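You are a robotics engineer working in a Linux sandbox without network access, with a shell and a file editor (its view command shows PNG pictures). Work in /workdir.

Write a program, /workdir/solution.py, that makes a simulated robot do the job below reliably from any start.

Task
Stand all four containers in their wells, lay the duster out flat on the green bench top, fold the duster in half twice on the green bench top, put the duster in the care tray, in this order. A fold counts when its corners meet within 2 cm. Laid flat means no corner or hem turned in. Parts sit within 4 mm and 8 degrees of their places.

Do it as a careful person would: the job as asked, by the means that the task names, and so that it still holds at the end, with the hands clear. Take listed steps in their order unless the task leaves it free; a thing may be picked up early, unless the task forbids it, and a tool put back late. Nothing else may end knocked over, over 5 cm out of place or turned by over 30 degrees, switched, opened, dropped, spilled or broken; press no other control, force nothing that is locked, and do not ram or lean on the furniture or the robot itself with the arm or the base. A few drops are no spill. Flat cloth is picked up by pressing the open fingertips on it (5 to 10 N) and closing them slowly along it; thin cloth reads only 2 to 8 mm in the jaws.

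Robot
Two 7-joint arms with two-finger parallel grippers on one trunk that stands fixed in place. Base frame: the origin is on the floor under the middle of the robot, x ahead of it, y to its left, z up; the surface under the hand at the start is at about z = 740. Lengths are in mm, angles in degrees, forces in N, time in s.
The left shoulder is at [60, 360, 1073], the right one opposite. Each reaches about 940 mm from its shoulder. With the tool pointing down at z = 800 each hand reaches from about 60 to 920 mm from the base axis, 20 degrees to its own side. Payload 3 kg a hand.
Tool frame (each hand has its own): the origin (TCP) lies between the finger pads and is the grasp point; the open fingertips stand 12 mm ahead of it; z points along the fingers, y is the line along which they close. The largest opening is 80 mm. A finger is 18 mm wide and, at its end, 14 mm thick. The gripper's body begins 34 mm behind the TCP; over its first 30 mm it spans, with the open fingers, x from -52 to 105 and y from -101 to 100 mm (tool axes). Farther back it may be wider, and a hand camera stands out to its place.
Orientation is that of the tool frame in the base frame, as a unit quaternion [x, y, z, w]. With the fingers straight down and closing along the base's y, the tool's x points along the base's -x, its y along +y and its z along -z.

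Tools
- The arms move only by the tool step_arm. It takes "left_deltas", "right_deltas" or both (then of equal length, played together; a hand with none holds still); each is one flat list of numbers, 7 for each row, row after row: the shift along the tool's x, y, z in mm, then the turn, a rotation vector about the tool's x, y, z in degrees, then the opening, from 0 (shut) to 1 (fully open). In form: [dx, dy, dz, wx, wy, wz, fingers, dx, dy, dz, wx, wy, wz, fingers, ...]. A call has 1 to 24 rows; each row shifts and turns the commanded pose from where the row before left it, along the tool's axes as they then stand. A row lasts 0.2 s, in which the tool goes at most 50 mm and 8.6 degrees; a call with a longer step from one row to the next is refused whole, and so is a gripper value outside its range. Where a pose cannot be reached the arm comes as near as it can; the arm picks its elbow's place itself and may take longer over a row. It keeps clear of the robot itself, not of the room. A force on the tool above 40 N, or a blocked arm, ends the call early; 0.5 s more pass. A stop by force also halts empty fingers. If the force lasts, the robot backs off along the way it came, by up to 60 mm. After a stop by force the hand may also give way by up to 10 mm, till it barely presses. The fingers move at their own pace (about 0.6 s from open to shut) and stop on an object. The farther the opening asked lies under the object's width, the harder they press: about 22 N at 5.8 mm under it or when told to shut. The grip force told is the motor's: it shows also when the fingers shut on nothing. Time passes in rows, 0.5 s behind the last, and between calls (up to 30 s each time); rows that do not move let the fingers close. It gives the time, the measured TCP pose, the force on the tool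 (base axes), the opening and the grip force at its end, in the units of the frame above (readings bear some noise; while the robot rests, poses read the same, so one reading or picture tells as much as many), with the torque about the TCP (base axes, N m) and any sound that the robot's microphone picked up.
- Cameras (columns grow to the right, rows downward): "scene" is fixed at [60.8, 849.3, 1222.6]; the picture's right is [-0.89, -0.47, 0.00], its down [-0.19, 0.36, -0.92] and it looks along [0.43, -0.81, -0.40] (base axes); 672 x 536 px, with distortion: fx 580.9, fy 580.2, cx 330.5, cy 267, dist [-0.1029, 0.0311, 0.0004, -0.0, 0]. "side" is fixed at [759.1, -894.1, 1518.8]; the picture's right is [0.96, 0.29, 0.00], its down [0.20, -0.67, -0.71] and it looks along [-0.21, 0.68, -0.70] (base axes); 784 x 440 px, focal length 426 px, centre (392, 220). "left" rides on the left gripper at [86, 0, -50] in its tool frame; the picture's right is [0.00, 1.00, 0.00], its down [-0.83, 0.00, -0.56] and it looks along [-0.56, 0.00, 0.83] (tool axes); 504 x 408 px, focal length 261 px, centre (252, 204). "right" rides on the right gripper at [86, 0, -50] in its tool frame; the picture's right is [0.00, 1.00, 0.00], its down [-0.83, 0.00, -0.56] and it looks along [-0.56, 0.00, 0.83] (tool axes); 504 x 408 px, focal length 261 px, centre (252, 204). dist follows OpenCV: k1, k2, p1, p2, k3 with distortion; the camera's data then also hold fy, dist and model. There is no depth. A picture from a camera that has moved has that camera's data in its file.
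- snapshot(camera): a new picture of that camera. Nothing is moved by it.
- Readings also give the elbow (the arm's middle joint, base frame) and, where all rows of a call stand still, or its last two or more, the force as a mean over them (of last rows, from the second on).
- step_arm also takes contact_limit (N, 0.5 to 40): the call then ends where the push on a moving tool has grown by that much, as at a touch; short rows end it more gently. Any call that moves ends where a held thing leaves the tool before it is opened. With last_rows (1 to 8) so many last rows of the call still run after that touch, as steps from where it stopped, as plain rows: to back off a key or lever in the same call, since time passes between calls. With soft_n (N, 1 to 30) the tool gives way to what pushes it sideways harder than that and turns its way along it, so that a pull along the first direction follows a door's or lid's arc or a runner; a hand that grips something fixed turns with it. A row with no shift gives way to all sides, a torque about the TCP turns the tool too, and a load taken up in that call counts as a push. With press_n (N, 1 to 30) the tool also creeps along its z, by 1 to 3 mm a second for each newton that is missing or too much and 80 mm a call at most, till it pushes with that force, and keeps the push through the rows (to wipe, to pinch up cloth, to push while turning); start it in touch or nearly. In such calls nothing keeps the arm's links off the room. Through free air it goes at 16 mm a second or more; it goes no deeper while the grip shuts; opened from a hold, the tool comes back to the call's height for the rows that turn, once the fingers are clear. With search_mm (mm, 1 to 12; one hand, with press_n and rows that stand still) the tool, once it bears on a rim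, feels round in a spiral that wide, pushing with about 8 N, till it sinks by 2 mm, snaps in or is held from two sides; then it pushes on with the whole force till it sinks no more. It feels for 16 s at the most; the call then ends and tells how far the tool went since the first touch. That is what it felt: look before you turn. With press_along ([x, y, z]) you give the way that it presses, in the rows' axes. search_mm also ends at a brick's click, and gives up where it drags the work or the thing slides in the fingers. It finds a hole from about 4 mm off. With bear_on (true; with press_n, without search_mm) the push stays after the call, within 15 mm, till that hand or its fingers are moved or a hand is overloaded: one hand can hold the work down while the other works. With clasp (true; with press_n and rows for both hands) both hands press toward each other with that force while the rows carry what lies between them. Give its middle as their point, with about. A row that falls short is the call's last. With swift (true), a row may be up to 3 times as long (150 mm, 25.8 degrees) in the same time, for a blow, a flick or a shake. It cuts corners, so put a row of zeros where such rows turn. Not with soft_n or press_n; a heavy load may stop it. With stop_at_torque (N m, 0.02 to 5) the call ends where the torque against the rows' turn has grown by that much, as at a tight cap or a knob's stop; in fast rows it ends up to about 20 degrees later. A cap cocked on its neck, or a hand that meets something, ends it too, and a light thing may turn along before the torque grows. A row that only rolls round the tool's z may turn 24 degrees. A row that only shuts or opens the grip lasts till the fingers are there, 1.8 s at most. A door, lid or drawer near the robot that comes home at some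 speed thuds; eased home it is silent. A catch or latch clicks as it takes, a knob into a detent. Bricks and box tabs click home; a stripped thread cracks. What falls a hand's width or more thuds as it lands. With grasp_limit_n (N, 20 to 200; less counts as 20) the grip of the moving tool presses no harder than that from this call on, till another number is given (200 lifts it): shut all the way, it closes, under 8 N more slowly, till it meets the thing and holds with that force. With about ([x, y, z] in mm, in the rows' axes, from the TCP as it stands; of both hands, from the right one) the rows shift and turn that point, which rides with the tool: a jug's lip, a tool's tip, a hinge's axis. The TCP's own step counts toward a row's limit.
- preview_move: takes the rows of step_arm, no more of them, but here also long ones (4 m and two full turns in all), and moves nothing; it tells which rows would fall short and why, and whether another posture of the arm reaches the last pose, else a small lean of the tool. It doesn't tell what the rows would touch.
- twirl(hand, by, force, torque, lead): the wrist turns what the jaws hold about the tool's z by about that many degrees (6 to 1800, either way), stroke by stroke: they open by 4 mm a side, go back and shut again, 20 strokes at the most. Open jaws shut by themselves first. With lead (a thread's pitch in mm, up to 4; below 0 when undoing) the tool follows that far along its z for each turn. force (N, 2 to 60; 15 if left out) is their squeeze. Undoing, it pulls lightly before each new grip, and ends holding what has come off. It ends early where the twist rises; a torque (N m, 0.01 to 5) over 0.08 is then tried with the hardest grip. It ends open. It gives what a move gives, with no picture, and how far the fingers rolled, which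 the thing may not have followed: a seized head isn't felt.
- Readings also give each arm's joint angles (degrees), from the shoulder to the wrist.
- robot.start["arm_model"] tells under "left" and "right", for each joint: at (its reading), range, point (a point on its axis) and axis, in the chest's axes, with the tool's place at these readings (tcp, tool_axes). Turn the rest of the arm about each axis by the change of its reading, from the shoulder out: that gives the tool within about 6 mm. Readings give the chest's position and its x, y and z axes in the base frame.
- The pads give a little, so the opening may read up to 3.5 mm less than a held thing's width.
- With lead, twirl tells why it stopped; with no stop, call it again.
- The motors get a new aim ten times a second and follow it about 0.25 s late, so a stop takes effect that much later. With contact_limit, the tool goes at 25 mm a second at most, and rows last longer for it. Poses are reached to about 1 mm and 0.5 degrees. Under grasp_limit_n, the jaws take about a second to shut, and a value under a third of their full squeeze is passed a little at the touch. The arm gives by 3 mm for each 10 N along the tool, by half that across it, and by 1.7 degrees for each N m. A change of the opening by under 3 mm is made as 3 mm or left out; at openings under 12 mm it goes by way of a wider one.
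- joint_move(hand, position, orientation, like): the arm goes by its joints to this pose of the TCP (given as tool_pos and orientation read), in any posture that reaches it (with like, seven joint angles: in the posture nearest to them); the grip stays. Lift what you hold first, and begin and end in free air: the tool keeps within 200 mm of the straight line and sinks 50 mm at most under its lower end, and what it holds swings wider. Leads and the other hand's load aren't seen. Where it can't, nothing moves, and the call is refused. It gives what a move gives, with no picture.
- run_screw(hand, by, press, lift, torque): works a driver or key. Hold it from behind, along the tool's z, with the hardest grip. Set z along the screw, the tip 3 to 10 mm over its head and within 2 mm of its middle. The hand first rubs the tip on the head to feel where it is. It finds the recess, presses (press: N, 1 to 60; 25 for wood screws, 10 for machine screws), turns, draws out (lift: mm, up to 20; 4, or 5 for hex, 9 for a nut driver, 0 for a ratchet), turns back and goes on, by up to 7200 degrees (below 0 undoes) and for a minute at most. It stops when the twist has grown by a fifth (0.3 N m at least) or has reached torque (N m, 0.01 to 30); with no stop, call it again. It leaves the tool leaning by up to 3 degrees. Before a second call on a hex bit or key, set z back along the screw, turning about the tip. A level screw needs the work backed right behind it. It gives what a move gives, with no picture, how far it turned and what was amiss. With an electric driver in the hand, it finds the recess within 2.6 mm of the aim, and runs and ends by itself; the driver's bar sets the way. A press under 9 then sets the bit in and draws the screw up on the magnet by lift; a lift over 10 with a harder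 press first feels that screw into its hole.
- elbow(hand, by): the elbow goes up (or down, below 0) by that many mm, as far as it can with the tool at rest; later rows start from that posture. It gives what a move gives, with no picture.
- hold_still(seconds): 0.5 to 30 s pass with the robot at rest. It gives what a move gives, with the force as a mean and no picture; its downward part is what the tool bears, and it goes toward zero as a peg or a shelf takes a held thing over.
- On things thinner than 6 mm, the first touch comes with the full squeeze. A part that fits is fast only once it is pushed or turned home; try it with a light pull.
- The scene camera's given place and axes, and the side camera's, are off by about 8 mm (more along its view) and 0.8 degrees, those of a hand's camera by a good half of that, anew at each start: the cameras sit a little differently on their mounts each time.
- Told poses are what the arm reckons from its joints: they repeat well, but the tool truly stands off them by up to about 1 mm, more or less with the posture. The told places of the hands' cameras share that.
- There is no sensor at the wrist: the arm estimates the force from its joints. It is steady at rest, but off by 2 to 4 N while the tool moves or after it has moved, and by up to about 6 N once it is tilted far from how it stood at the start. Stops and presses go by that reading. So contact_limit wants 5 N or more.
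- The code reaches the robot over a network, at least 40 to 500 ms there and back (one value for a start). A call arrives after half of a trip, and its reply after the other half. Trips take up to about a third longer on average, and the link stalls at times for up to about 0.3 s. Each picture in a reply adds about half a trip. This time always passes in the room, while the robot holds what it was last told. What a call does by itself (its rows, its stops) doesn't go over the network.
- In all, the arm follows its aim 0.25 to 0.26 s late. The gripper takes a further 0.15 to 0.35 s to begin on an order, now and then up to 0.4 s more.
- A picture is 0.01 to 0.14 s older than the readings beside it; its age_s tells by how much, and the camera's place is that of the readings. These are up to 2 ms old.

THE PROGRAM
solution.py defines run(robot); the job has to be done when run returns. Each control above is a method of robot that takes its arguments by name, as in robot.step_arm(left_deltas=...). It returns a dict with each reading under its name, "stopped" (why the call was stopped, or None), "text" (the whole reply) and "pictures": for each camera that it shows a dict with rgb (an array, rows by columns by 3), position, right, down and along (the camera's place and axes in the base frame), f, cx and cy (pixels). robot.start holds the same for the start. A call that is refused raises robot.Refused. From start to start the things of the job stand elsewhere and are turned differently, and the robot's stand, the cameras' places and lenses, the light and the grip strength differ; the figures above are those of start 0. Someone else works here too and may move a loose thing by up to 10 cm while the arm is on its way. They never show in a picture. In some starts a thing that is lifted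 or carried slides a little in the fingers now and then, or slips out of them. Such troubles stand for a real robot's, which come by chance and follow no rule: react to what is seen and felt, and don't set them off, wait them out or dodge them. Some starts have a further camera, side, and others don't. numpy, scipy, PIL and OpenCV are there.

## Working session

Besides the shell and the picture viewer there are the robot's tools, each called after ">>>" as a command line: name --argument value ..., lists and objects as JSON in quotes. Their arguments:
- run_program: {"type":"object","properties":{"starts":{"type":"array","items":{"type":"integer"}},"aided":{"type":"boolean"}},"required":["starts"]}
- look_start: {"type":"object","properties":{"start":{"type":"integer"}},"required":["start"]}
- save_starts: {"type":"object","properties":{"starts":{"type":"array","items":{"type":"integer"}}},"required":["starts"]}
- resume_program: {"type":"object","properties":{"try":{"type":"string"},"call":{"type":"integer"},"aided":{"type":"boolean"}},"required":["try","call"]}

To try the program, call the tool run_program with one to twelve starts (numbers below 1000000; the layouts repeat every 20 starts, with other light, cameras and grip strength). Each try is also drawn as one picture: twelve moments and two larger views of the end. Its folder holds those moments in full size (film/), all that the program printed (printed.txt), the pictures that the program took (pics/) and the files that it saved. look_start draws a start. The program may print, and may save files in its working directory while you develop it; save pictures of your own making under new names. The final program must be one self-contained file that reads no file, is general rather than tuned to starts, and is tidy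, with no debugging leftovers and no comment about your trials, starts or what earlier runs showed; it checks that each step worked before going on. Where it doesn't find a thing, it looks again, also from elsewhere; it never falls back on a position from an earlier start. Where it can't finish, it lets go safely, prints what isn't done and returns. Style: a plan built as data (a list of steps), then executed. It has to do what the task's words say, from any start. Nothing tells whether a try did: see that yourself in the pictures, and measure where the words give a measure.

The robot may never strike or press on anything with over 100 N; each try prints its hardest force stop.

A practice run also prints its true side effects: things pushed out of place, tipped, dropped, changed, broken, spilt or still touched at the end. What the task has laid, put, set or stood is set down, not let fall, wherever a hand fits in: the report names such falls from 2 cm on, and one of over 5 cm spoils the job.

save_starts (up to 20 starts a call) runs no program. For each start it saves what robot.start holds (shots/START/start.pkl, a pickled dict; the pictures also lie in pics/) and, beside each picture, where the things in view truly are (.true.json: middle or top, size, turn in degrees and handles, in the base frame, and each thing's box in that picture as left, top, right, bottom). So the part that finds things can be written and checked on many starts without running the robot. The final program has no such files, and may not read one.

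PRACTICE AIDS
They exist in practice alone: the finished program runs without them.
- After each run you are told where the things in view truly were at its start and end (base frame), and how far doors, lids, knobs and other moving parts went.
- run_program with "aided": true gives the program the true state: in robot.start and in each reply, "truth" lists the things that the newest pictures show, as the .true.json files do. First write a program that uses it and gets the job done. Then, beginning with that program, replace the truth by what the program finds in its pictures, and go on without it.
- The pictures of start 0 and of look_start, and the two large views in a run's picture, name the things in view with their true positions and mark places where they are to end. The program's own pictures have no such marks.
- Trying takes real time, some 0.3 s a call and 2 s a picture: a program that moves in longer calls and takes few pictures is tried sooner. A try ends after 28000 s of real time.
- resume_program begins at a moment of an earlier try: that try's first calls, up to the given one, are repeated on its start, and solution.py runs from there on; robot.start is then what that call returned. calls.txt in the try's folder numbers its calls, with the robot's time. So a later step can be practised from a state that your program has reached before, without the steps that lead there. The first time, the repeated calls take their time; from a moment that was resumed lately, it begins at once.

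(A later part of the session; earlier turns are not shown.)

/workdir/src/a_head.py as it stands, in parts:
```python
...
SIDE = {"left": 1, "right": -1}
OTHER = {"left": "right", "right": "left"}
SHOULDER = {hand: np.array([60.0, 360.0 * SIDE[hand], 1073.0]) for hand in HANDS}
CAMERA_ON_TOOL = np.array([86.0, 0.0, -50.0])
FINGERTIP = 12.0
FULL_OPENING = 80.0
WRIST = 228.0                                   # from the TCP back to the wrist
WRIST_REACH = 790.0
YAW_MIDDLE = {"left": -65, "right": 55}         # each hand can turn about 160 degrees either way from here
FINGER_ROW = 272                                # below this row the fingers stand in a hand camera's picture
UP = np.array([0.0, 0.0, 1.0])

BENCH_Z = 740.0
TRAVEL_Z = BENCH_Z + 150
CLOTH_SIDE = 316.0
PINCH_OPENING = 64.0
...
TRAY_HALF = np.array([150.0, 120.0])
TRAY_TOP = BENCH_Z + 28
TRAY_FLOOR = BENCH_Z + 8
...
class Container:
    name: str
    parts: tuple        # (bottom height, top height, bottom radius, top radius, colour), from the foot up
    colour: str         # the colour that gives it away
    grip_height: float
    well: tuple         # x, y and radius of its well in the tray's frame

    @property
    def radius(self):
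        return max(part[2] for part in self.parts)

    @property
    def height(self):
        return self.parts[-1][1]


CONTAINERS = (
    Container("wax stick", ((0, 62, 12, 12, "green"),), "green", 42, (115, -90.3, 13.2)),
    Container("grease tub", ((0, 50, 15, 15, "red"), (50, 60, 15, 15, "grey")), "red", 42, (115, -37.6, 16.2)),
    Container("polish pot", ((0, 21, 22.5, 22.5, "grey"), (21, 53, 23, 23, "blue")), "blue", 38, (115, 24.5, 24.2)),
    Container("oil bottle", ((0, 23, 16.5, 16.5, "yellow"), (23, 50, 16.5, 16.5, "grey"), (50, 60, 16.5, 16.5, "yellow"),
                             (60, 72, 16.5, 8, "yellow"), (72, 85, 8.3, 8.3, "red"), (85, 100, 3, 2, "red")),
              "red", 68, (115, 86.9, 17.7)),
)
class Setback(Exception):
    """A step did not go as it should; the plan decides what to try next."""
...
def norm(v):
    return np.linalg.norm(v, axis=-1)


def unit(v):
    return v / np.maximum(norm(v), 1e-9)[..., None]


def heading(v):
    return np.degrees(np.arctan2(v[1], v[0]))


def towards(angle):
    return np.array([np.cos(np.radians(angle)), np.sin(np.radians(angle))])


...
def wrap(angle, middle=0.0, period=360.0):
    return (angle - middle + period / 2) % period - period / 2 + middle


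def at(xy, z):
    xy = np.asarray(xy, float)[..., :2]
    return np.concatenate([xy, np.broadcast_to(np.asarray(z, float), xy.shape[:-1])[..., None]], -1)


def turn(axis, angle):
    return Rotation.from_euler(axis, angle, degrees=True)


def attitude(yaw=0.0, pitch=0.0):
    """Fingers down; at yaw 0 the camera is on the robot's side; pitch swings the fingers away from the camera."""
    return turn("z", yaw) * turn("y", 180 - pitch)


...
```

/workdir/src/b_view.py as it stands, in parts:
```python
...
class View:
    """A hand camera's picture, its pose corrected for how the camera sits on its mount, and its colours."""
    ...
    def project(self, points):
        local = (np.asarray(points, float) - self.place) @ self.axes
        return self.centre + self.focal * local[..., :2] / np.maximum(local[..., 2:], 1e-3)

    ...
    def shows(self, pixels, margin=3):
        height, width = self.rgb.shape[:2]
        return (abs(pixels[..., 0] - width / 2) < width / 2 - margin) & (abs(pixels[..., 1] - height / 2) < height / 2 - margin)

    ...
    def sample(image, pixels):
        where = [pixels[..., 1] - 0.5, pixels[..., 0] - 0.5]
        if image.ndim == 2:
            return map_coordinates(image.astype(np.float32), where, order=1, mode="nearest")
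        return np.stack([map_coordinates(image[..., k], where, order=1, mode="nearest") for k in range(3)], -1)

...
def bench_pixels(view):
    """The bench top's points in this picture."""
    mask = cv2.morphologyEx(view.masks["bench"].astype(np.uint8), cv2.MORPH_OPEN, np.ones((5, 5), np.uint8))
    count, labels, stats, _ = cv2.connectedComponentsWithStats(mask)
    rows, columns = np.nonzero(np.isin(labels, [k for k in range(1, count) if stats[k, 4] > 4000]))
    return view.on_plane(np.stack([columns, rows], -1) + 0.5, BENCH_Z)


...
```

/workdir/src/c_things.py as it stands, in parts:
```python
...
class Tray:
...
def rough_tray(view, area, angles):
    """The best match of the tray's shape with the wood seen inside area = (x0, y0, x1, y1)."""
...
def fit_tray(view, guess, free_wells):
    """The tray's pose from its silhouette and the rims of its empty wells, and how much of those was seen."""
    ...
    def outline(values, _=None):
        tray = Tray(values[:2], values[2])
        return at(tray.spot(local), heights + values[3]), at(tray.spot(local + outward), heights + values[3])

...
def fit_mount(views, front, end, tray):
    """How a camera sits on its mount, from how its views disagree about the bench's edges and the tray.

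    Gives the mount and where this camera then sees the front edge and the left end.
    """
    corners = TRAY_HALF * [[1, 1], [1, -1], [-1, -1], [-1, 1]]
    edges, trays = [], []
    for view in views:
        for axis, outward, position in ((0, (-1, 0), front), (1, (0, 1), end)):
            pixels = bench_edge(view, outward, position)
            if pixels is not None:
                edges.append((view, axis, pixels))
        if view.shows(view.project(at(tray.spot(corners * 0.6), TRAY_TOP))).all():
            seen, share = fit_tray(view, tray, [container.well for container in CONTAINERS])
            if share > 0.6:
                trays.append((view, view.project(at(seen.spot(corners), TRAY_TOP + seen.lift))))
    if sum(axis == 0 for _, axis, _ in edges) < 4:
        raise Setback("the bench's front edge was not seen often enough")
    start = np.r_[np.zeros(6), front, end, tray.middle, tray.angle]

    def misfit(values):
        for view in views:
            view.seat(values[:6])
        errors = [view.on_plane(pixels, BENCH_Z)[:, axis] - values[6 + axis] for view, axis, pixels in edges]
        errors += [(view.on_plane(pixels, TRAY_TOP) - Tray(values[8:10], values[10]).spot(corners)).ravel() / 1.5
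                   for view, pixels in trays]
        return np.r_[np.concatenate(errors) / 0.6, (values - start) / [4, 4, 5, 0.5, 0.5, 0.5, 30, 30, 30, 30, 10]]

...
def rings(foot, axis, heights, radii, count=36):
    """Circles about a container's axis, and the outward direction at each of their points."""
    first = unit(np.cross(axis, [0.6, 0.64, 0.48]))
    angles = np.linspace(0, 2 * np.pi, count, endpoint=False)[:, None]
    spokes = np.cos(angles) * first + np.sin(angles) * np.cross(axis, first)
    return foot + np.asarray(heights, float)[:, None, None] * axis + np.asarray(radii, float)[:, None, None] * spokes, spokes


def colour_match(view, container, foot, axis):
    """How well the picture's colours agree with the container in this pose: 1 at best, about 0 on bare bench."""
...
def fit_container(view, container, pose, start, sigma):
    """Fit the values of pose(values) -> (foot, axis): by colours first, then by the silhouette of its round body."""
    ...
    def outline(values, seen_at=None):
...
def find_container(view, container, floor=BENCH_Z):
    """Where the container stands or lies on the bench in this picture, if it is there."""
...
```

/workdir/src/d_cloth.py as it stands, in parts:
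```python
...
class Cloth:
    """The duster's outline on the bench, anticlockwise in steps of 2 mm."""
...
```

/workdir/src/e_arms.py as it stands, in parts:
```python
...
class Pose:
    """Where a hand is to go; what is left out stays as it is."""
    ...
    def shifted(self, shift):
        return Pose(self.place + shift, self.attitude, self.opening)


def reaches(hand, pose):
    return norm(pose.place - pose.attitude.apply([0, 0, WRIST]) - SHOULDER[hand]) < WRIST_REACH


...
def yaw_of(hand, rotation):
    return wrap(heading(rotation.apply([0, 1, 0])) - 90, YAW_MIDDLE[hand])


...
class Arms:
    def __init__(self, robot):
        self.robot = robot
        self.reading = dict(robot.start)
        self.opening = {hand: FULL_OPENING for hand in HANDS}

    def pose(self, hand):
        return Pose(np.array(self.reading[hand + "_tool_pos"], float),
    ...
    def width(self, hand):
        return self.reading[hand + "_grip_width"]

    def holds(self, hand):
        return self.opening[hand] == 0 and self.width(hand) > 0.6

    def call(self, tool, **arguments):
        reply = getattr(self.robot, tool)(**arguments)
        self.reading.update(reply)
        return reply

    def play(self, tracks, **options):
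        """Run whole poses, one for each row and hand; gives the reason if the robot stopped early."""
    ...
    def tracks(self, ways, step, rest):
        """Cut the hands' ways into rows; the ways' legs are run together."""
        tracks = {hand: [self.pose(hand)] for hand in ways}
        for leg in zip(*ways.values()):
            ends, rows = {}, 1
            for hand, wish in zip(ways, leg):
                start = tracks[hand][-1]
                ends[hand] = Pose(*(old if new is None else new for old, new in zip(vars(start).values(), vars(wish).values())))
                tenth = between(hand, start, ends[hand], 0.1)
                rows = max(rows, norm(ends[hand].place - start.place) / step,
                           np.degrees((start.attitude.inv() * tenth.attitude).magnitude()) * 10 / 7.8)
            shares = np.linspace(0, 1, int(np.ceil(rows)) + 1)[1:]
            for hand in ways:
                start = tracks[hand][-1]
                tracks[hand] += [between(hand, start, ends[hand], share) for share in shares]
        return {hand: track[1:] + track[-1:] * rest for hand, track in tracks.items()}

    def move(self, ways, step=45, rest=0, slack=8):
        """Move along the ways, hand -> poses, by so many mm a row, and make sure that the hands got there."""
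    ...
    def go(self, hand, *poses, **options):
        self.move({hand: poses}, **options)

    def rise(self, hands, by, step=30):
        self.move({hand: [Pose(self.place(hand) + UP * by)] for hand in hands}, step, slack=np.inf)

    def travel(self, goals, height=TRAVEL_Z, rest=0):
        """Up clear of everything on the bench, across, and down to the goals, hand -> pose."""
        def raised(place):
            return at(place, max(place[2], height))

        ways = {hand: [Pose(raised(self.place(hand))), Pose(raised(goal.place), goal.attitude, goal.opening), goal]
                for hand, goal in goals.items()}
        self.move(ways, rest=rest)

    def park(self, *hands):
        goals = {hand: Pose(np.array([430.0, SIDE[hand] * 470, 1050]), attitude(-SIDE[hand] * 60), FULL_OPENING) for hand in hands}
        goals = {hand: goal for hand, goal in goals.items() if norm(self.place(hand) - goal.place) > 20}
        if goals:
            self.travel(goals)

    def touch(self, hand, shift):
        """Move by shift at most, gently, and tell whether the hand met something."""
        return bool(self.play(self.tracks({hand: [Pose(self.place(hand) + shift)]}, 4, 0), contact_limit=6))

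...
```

```bash
cd /workdir; cat > src/f_bench.py <<'EOF'


# ---------------------------------------------------------------- knowing the bench

def camera_pose(camera, yaw, pitch):
    rotation = attitude(yaw, pitch)
    return Pose(np.array(camera, float) - rotation.apply(CAMERA_ON_TOOL), rotation, FULL_OPENING)


class Job(Arms):
    """The arms, and what they have seen and done so far."""

    def __init__(self, robot):
        super().__init__(robot)
        self.mounts = {hand: np.zeros(6) for hand in HANDS}
        self.tints = dict.fromkeys(HANDS)
        self.front = self.end = self.tray = self.duster_at = self.open_side = None
        self.stowed = []

    def picture(self, hand):
        return View(self.call("snapshot", camera=hand)["pictures"][hand], self.mounts[hand], self.tints[hand])

    def viewpoint(self, hand, xy, height=420, yaw=0):
        """A pose from which the camera has xy in the middle of its free view, from as nearly above as can be."""
        back = unit(SHOULDER[hand][:2] - xy)
        for distance in range(0, 600, 10):
            slant = np.degrees(np.arctan2(-distance * back @ towards(yaw), height))
            pose = camera_pose(at(xy + back * distance, BENCH_Z + height), yaw, slant - 22)
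            if reaches(hand, pose) and pose.place[0] < self.wall - 200:
                break
        return pose

    def look(self, hand, xy, height=420):
        self.travel({hand: self.viewpoint(hand, np.array(xy, float), height)}, rest=1)
        return self.picture(hand)

    def look_with_both(self, poses):
        self.travel(poses, rest=1)
        return {hand: self.picture(hand) for hand in HANDS}

    def track_tray(self, view):
        """Update the tray's pose from this picture; gives how far it is from where it was thought to be."""
        known = self.tray
        wells = [container.well for container in CONTAINERS if container not in self.stowed]
        tray, share = fit_tray(view, known, wells)
        if share < 0.45:
            rough = rough_tray(view, (*known.middle - 330, *known.middle + 330), known.angle + np.arange(-40, 41, 4))
            tray, share = fit_tray(view, rough, wells) if rough else (None, 0)
        if share < 0.3:
            raise Setback("the tray is not in sight")
        self.tray = tray
        return norm(tray.spot(TRAY_CORNERS) - known.spot(TRAY_CORNERS)).max()

    def see_tray(self):
        for shift in (0, 120, -120):
            try:
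                view = self.look("right", self.tray.middle + [0, shift], 360)
                self.track_tray(view)
                return view
            except Setback as setback:
                trouble = setback
        raise trouble

    def see_duster(self, hand=None):
        """The duster's outline; the camera follows it up until all of it is in the picture."""
        others = [np.array([self.front + 250, y]) for y in (self.middle_y(260), self.end - 150, self.tray.middle[1])]
        cloth = None
        for height in (420, 440, 460, 460, 460):
            looker = hand or ("left" if self.duster_at[1] > 40 else "right")
            if not hand:
                self.park(OTHER[looker])
            view = self.look(looker, self.duster_at, height)
            try:
                cloth = Cloth(view)
            except Setback:
                self.duster_at = others[0]
                others = others[1:] + others[:1]
                continue
            self.duster_at = (cloth.outline.min(0) + cloth.outline.max(0)) / 2
            if cloth.whole or height == 460:
                return cloth
        raise Setback("the duster is not in sight")

    def middle_y(self, room):
        """Where to work: before the robot's middle, but with so much room to the tray."""
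        return max(0.0, self.tray.spot(TRAY_CORNERS)[:, 1].max() + room)

    def well(self, container):
        return self.tray.spot(container.well[:2])

    def obstacles(self, sightings=()):
        """Points on the tray, on the containers in it, and on the sighted ones, given as (container, sighting)."""
        rim = np.linspace(TRAY_CORNERS, np.roll(TRAY_CORNERS, 1, 0), 50).reshape(-1, 2)
        block = np.stack(np.meshgrid(np.arange(80, 150, 8), np.arange(-120, 121, 8)), -1).reshape(-1, 2)
        points = [at(self.tray.spot(np.vstack([rim, rim * 0.93, block])), TRAY_TOP)]
        placed = [(container, at(self.well(container), TRAY_FLOOR), UP) for container in self.stowed]
        for container, foot, axis in placed + [(container, seen.foot, seen.axis) for container, seen in sightings]:
            points += [rings(foot, axis, np.linspace(*part[:2], 4), np.linspace(*part[2:4], 4), 16)[0].reshape(-1, 3)
                       for part in container.parts]
        return np.vstack(points)

    def clearance(self, pose, obstacles):
        """How far the fingers and the gripper's body stay from the obstacles, and the body from bench and wall."""
        inner = pose.opening / 2
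        boxes = np.array([BODY, [[-9, inner, -34], [9, inner + 18, FINGERTIP]], [[-9, -inner - 18, -34], [9, -inner, FINGERTIP]]])
        local = pose.attitude.inv().apply(obstacles - pose.place)
        gaps = norm(np.maximum(np.maximum(boxes[:, :1] - local, local - boxes[:, 1:]), 0))
        corners = pose.place + pose.attitude.apply(list(product(*BODY.T)))
        return min(gaps.min(), self.wall - 8 - corners[:, 0].max(), corners[:, 2].min() - BENCH_Z)

    def let_go(self):
        """Set down whatever the hands hold, gently, and take them out of the way."""
        holding = [hand for hand in HANDS if self.holds(hand)]
        cloth = [hand for hand in holding if self.width(hand) < 15]
        if cloth:
            self.play(self.tracks({hand: [Pose(at(self.place(hand), min(self.place(hand)[2], TRAY_TOP + 20)))] for hand in cloth}, 30, 0))
        for hand in holding:
            if hand not in cloth:
                self.touch(hand, at([0, 0], BENCH_Z + 14 - self.place(hand)[2]))
            self.play(self.tracks({hand: [Pose(opening=min(self.width(hand) + 24, FULL_OPENING))]}, 30, 2))
        for hand in HANDS:
            self.park(hand)


def survey(job):
    """Find the bench's edges and the tray, and learn from several views of them how the hand cameras sit."""
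    views = job.look_with_both({hand: camera_pose([400, SIDE[hand] * 260, 1160], 0, -22) for hand in HANDS})
    bench = np.vstack([bench_pixels(view) for view in views.values()])
    if len(bench) < 20000:
        raise Setback("the bench is not in sight")
    front, end = np.percentile(bench[:, 0], 0.2), np.percentile(bench[:, 1], 99.8)

    views = job.look_with_both({hand: job.viewpoint(hand, np.array([front + 220, y])) for hand, y in (("left", end - 200), ("right", -330))})
    job.tints = {hand: view.tint for hand, view in views.items()}
    job.wall = np.percentile(bench_pixels(views["left"])[:, 0], 99.7)
    tray = rough_tray(views["right"], (front - 30, -800, job.wall, 100), range(-24, 25, 4))
    if tray is None:
        raise Setback("the tray is not in sight")
    tray = fit_tray(views["right"], tray, [container.well for container in CONTAINERS])[0]

    lanes = {"left": max(end - 140, 200), "right": min(tray.middle[1] + 60, -200)}
    shots = [views]
    for inward, z, yaw in SURVEY_VIEWS:
        shots.append(job.look_with_both({hand: camera_pose([min(front + inward, 720 if yaw < 0 else 620), y, z], -SIDE[hand] * yaw, -22)
                                         for hand, y in lanes.items()}))
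    fits = {hand: fit_mount([views[hand] for views in shots], front, end, tray) for hand in HANDS}
    job.mounts = {hand: fit[0] for hand, fit in fits.items()}
    job.front, job.end = np.mean([fit[1] for fit in fits.values()]), fits["left"][2]
    job.tray = tray
    job.track_tray(shots[0]["right"])
    job.duster_at = np.array([job.front + 250, job.middle_y(200)])
EOF
cat > src/g_containers.py <<'EOF'


# ---------------------------------------------------------------- standing the containers in their wells

@dataclass
class Grasp:
    hand: str
    pose: Pose
    pitch: float            # the hand's pitch when it sets the container down
    stands: bool            # whether the container will stand then
    merit: float


def at_ease(hand, pose):
    """Whether the arm gets there without stretching, folding up or twisting its wrist to the stop."""
    wrist = pose.place - pose.attitude.apply([0, 0, WRIST])
    return (380 < norm(wrist - SHOULDER[hand]) < WRIST_REACH - 10 and wrist[0] > 200 and SIDE[hand] * wrist[1] > -290
            and abs(yaw_of(hand, pose.attitude) - YAW_MIDDLE[hand]) < 140)


def merit(job, hand, pose, obstacles):
    """How good a pose is to come down to from above; -inf if it will not do."""
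    if not (at_ease(hand, pose) and at_ease(hand, pose.shifted(UP * HOVER))):
        return -np.inf
    room = min(job.clearance(pose.shifted(UP * height), obstacles) for height in (0, 30, 60))
    return min(room, 20) - abs(yaw_of(hand, pose.attitude) - YAW_MIDDLE[hand] / 2) / 40 if room > 4 else -np.inf


def grasps(job, container, scene):
    """The ways to take hold of a container that keep clear of everything else, the best first."""
    seen = scene[container]
    obstacles = job.obstacles(item for item in scene.items() if item[0] != container)
    opening = 2 * container.radius + 24
    if seen.stands:
        place = seen.foot + UP * container.grip_height
        options = [(Pose(place, attitude(yaw, pitch), opening), pitch, True, -pitch)
                   for pitch in (0, 12, 21, 29) for yaw in range(0, 360, 15)]
    else:
        pitch, along, height = container.lying_grip
        level = seen.foot[2] - container.radius
        options = [(Pose(at(seen.foot + seen.axis * along, level + height), attitude(heading(seen.axis), pitch), opening),
                    pitch + 90, True, 30)]
        middle = at(seen.foot + seen.axis * 30, level + max(container.radius, 15))
        options += [(Pose(middle, attitude(heading(seen.axis) + half), opening), 0, False, 0) for half in (0, 180)]
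    found = [Grasp(hand, pose, pitch, stands, bonus + merit(job, hand, pose, obstacles) + 12 * (hand == "right"))
             for hand in HANDS for pose, pitch, stands, bonus in options]
    return sorted((grasp for grasp in found if grasp.merit > -np.inf), key=lambda grasp: -grasp.merit)


def sight(job, view, container):
    """The container in this picture, on the bench or in the tray's bed, but not mistaken for one in a well."""
    seen = find_container(view, container)
    if seen and job.tray.distance(seen.foot) == 0:
        seen = find_container(view, container, TRAY_FLOOR)
    if seen and any(norm(job.well(other) - seen.foot[:2]) < 30 for other in job.stowed):
        return None
    return seen


def see_containers(job, wanted):
    """Where the containers that are still out stand or lie, and the pictures that this took."""
    missing = [container for container in CONTAINERS if container not in job.stowed]
    scene, views = {}, []
    middle, edge = job.middle_y(200), job.end - 200
    for hand, inward, y in (("left", 250, edge), ("left", 100, edge), ("right", 250, middle), ("left", 420, edge),
                            ("right", 200, job.tray.middle[1]), ("right", 420, middle), ("right", 80, middle)):
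        job.park(OTHER[hand])
        views.append(job.look(hand, [job.front + inward, y], 440))
        for container in missing:
            seen = sight(job, views[-1], container)
            if seen and (container not in scene or seen.match > scene[container].match):
                scene[container] = seen
        sure = [container for container in scene if scene[container].match > 0.65]
        if wanted in sure and (len(sure) == len(missing) or len(views) > 2):
            break
    if wanted not in scene:
        raise Setback(f"the {wanted.name} is not in sight")
    return scene, views


def set_down_pose(job, grasp, container, scene, views):
    """A hand pose that leaves the container on a free piece of bench, handy for the right hand."""
    seen, hand = scene[container], grasp.hand
    others = [item for item in scene.items() if item[0] != container]
    obstacles = job.obstacles(others)
    foot_in_hand, axis_in_hand = grasp.pose.attitude.inv().apply([seen.foot - grasp.pose.place, seen.axis])
    spots = np.array(list(product(np.arange(job.front + 70, job.wall - 130, 20), np.arange(-200, job.end - 70, 20))))
    ring = np.array([radius * towards(angle) for radius in (0, 20, 38, 55) for angle in range(0, 360, 30)])
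    free = np.zeros(len(spots))
    for view in views:
        pixels = view.project(at(spots[:, None] + ring, BENCH_Z))
        free = np.maximum(free, ((view.sample(view.masks["bench"], pixels) > 0.5) & view.shows(pixels)).mean(1))
    gap = np.min([job.tray.distance(spots)] + [norm(spots - other.foot[:2]) for _, other in others], 0)
    stretch = np.maximum(norm(spots - SHOULDER["right"][:2]) - 680, 0)
    worth = 600 * free + np.minimum(gap, 140) - stretch - norm(spots - [job.front + 170, 50]) / 10
    for spot in spots[np.argsort(-worth)][:60]:
        poses = []
        for yaw in range(0, 360, 15):
            rotation = attitude(yaw, grasp.pitch)
            axis = rotation.apply(axis_in_hand)
            foot = at(spot, BENCH_Z) if grasp.stands else at(spot, BENCH_Z + container.radius) - axis * 30
            outward = abs(wrap(yaw - heading(spot - SHOULDER[hand][:2]))) < 50
            if (grasp.pitch < 20 or outward) and (grasp.stands or abs(heading(axis) - 75) < 20):
                poses.append(Pose(foot - rotation.apply(foot_in_hand), rotation, grasp.pose.opening))
        merits = [merit(job, hand, pose, obstacles) for pose in poses]
        if max(merits, default=-np.inf) > -np.inf:
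            return poses[np.argmax(merits)]
    raise Setback(f"there is no free place for the {container.name}")


def pick_up(job, grasp, container, seen):
    """Look again from just above, take hold and lift; gives the pose in which the hand closed."""
    hand = grasp.hand
    job.park(OTHER[hand])
    job.travel({hand: grasp.pose.shifted(UP * HOVER)}, rest=1)
    close = sight(job, job.picture(hand), container)
    if close is None or norm(close.foot - seen.foot) > 20 or close.axis @ seen.axis < 0.95:
        raise Setback(f"the {container.name} is not where it was")
    swing = turn("z", 0 if seen.stands else heading(close.axis) - heading(seen.axis))
    pose = Pose(close.foot + swing.apply(grasp.pose.place - seen.foot), swing * grasp.pose.attitude, grasp.pose.opening)
    job.go(hand, pose.shifted(UP * 65), step=30)
    if job.touch(hand, pose.place - job.place(hand), 9) and norm(job.place(hand) - pose.place) > 5:
        raise Setback(f"something is in the way of the {container.name}")
    job.go(hand, Pose(opening=0), rest=1)
    if abs(job.width(hand) - 2 * container.radius) > 4:
        job.go(hand, Pose(opening=pose.opening), rest=2)
        raise Setback(f"the fingers missed the {container.name}")
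    job.go(hand, Pose(at(pose.place, CARRY_Z + container.grip_height)), step=25)
    return pose


def set_down(job, hand, pose):
    job.travel({hand: replace(pose.shifted(UP * HOVER), opening=0)}, job.place(hand)[2])
    job.go(hand, Pose(pose.place + UP * 25), step=30, rest=1)
    job.touch(hand, -UP * 29)
    job.go(hand, Pose(opening=pose.opening), rest=3)
    job.rise([hand], HOVER)


def held_pose(job, view, container):
    """Foot and axis of the container in the right hand, which it may have slid or swung in."""
    hand = job.pose("right")

    def pose(values):
        axis = hand.attitude.apply(turn("y", values[3]).apply(-UP))
        return hand.place + hand.attitude.apply([*values[:2], 0]) - axis * values[2], axis

    values, match = fit_container(view, container, pose, [0, 0, container.grip_height, 0], [2, 0.7, 8, 5])
    if match < 0.4:
        raise Setback(f"the {container.name} does not sit right in the fingers")
    return pose(values)


def insert(job, container):
    """Bring the container over its well, aim by a picture that shows both, and feel it down to the bottom."""
    for _ in range(3):
        above = Pose(at(job.well(container), CARRY_Z + container.grip_height), attitude(job.tray.angle + 90), 0)
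        job.travel({"right": above}, above.place[2], rest=1)
        view = job.picture("right")
        if job.track_tray(view) < 10:
            break
    for height in (25, 12, 12):
        hand, (foot, axis) = job.pose("right"), held_pose(job, view, container)
        upright = Rotation.from_rotvec(np.cross(axis, UP) * (axis[2] < np.cos(np.radians(1.5))))
        aim = Pose(at(job.well(container), TRAY_TOP + job.tray.lift + height) + upright.apply(hand.place - foot), upright * hand.attitude)
        job.go("right", aim, step=25, rest=2)
        if norm(aim.place - hand.place) < 15:
            break
        view = job.picture("right")
        job.track_tray(view)
    bottom = aim.place[2] - height - (TRAY_TOP - TRAY_FLOOR)
    job.touch("right", UP * (bottom - 6 - job.place("right")[2]))
    if job.place("right")[2] > bottom + 6:
        job.play({"right": [job.pose("right")] * 6}, press_n=8, search_mm=5)
        if job.place("right")[2] < bottom + 16:
            job.play({"right": [job.pose("right")] * 8}, press_n=8, soft_n=3)
    if job.place("right")[2] > bottom + 6 or not job.holds("right"):
        job.go("right", Pose(at(job.place("right"), above.place[2])), step=25)
        raise Setback(f"the {container.name} did not go into its well")
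    job.go("right", Pose(opening=2 * container.radius + 16), rest=3)
    job.go("right", Pose(above.place), Pose(attitude=above.attitude, opening=FULL_OPENING), step=30, rest=1)


def stands_in_well(job, view, container):
    depth = TRAY_TOP - TRAY_FLOOR
    showing = replace(container, parts=tuple((max(part[0], depth), *part[1:]) for part in container.parts))
    return colour_match(view, showing, at(job.well(container), TRAY_FLOOR + job.tray.lift), UP) > 0.4


def stow(job, container):
    """Stand one container in its well; first right it, bring it near or move a neighbour away, as needed."""
    for _ in range(6):
        scene, views = see_containers(job, container)
        nearest = sorted(scene, key=lambda other: norm(scene[other].foot - scene[container].foot))
        taken, options = next(((other, options) for other in nearest if (options := grasps(job, other, scene))), (None, None))
        if taken is None:
            raise Setback(f"there is no room to take the {container.name}")
        direct = [grasp for grasp in options if grasp.hand == "right" and grasp.stands and grasp.pitch == 0]
        if taken == container and direct:
            break
        pose = set_down_pose(job, options[0], taken, scene, views)
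        pick_up(job, options[0], taken, scene[taken])
        set_down(job, options[0].hand, pose)
    else:
        raise Setback(f"the {container.name} could not be brought within reach")

    origin = pick_up(job, direct[0], container, scene[container])
    for tries_left in (2, 1, 0):
        try:
            insert(job, container)
            break
        except Setback:
            if not job.holds("right"):
                raise
            if not tries_left:
                set_down(job, "right", origin)
                raise
    if not stands_in_well(job, job.picture("right"), container):
        raise Setback(f"the {container.name} is not seen in its well")
    job.stowed.append(container)
EOF
python3 - <<'EOF'
import re
p='/workdir/src/a_head.py'; s=open(p).read()
s=s.replace('''UP = np.array([0.0, 0.0, 1.0])
''','''BODY = np.array([[-52.0, -101.0, -150.0], [105.0, 101.0, -34.0]])      # a box round the gripper's body, in tool axes
UP = np.array([0.0, 0.0, 1.0])
''')
s=s.replace('''TRAVEL_Z = BENCH_Z + 150
''','''TRAVEL_Z = BENCH_Z + 150                        # the empty fingers clear everything on the bench
CARRY_Z = BENCH_Z + 122                         # so does a container's foot
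HOVER = 110.0
SURVEY_VIEWS = ((150, 1160, 0), (40, 1000, 0), (190, 1000, 90), (60, 1160, 125), (300, 1160, -75), (40, 1000, -75))
''')
s=s.replace('''TRAY_TOP = BENCH_Z + 28''','''TRAY_CORNERS = TRAY_HALF * [[1, 1], [1, -1], [-1, -1], [-1, 1]]
TRAY_TOP = BENCH_Z + 28''')
s=s.replace('''    grip_height: float
''','''    grip_height: float
    lying_grip: tuple   # to stand it up: the hand's pitch, and the grip's distance from its foot and height over the bench
''')
s=s.replace('"green", 42, (115','"green", 42, (-46, 55, 19), (115').replace('"red", 42, (115','"red", 42, (-49, 51, 22.5), (115').replace('"blue", 38, (115','"blue", 38, (-55, 42, 29), (115').replace('"red", 68, (115','"red", 68, (-48, 56, 22), (115')
open(p,'w').write(s)
p='/workdir/src/c_things.py'; s=open(p).read()
s=s.replace('''    corners = TRAY_HALF * [[1, 1], [1, -1], [-1, -1], [-1, 1]]
''','').replace('tray.spot(corners * 0.6)','tray.spot(TRAY_CORNERS * 0.6)').replace('seen.spot(corners)','seen.spot(TRAY_CORNERS)').replace('values[10]).spot(corners)','values[10]).spot(TRAY_CORNERS)')
open(p,'w').write(s)
p='/workdir/src/e_arms.py'; s=open(p).read()
s=s.replace('''        self.opening = {hand: FULL_OPENING for hand in HANDS}
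''','''        self.opening = {hand: FULL_OPENING for hand in HANDS}
        self.wall = np.inf
''')
old=s[s.index('    def travel('):s.index('    def park(')]
new='''    def travel(self, goals, height=TRAVEL_Z, rest=0):
        """Up clear of everything on the bench, across with room to turn, and down to the goals, hand -> pose."""
        def raised(place, room=-np.inf):
            return np.array([min(place[0], self.wall - room), place[1], max(place[2], height)])

        ways = {hand: [Pose(raised(self.place(hand))), Pose(raised(self.place(hand), 160)),
                       replace(goal, place=raised(goal.place, 160)), Pose(raised(goal.place)), goal]
                for hand, goal in goals.items()}
        self.move(ways, rest=rest)

'''
s=s.replace(old,new)
s=s.replace('''            ends, rows = {}, 1
''','''            ends, rows = {}, 0
''').replace('''                rows = max(rows, norm(ends[hand].place - start.place) / step,
''','''                rows = max(rows, norm(ends[hand].place - start.place) / step, ends[hand].opening != start.opening,
''').replace('''int(np.ceil(rows)) + 1)[1:]''','''int(np.ceil(rows - 1e-6)) + 1)[1:]''').replace('''        return {hand: track[1:] + track[-1:] * rest for hand, track in tracks.items()}''','''        return {hand: (track[1:] or track) + track[-1:] * rest for hand, track in tracks.items()}''')
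s=s.replace('''    def touch(self, hand, shift):''','''    def touch(self, hand, shift, force=6):''').replace('''4, 0), contact_limit=6))''','''5, 0), contact_limit=force))''')
s=s.replace('''    def park(self, *hands):
        goals = {hand: Pose(np.array([430.0, SIDE[hand] * 470, 1050]), attitude(-SIDE[hand] * 60), FULL_OPENING) for hand in hands}
        goals = {hand: goal for hand, goal in goals.items() if norm(self.place(hand) - goal.place) > 20}
        if goals:
            self.travel(goals)
''','''    def park(self, hand):
        goal = Pose(np.array([430.0, SIDE[hand] * 470, 1050]), attitude(-SIDE[hand] * 60), FULL_OPENING)
        if norm(self.place(hand) - goal.place) > 20:
            self.travel({hand: goal})
''')
open(p,'w').write(s)
EOF
```

```text
(no output)
```

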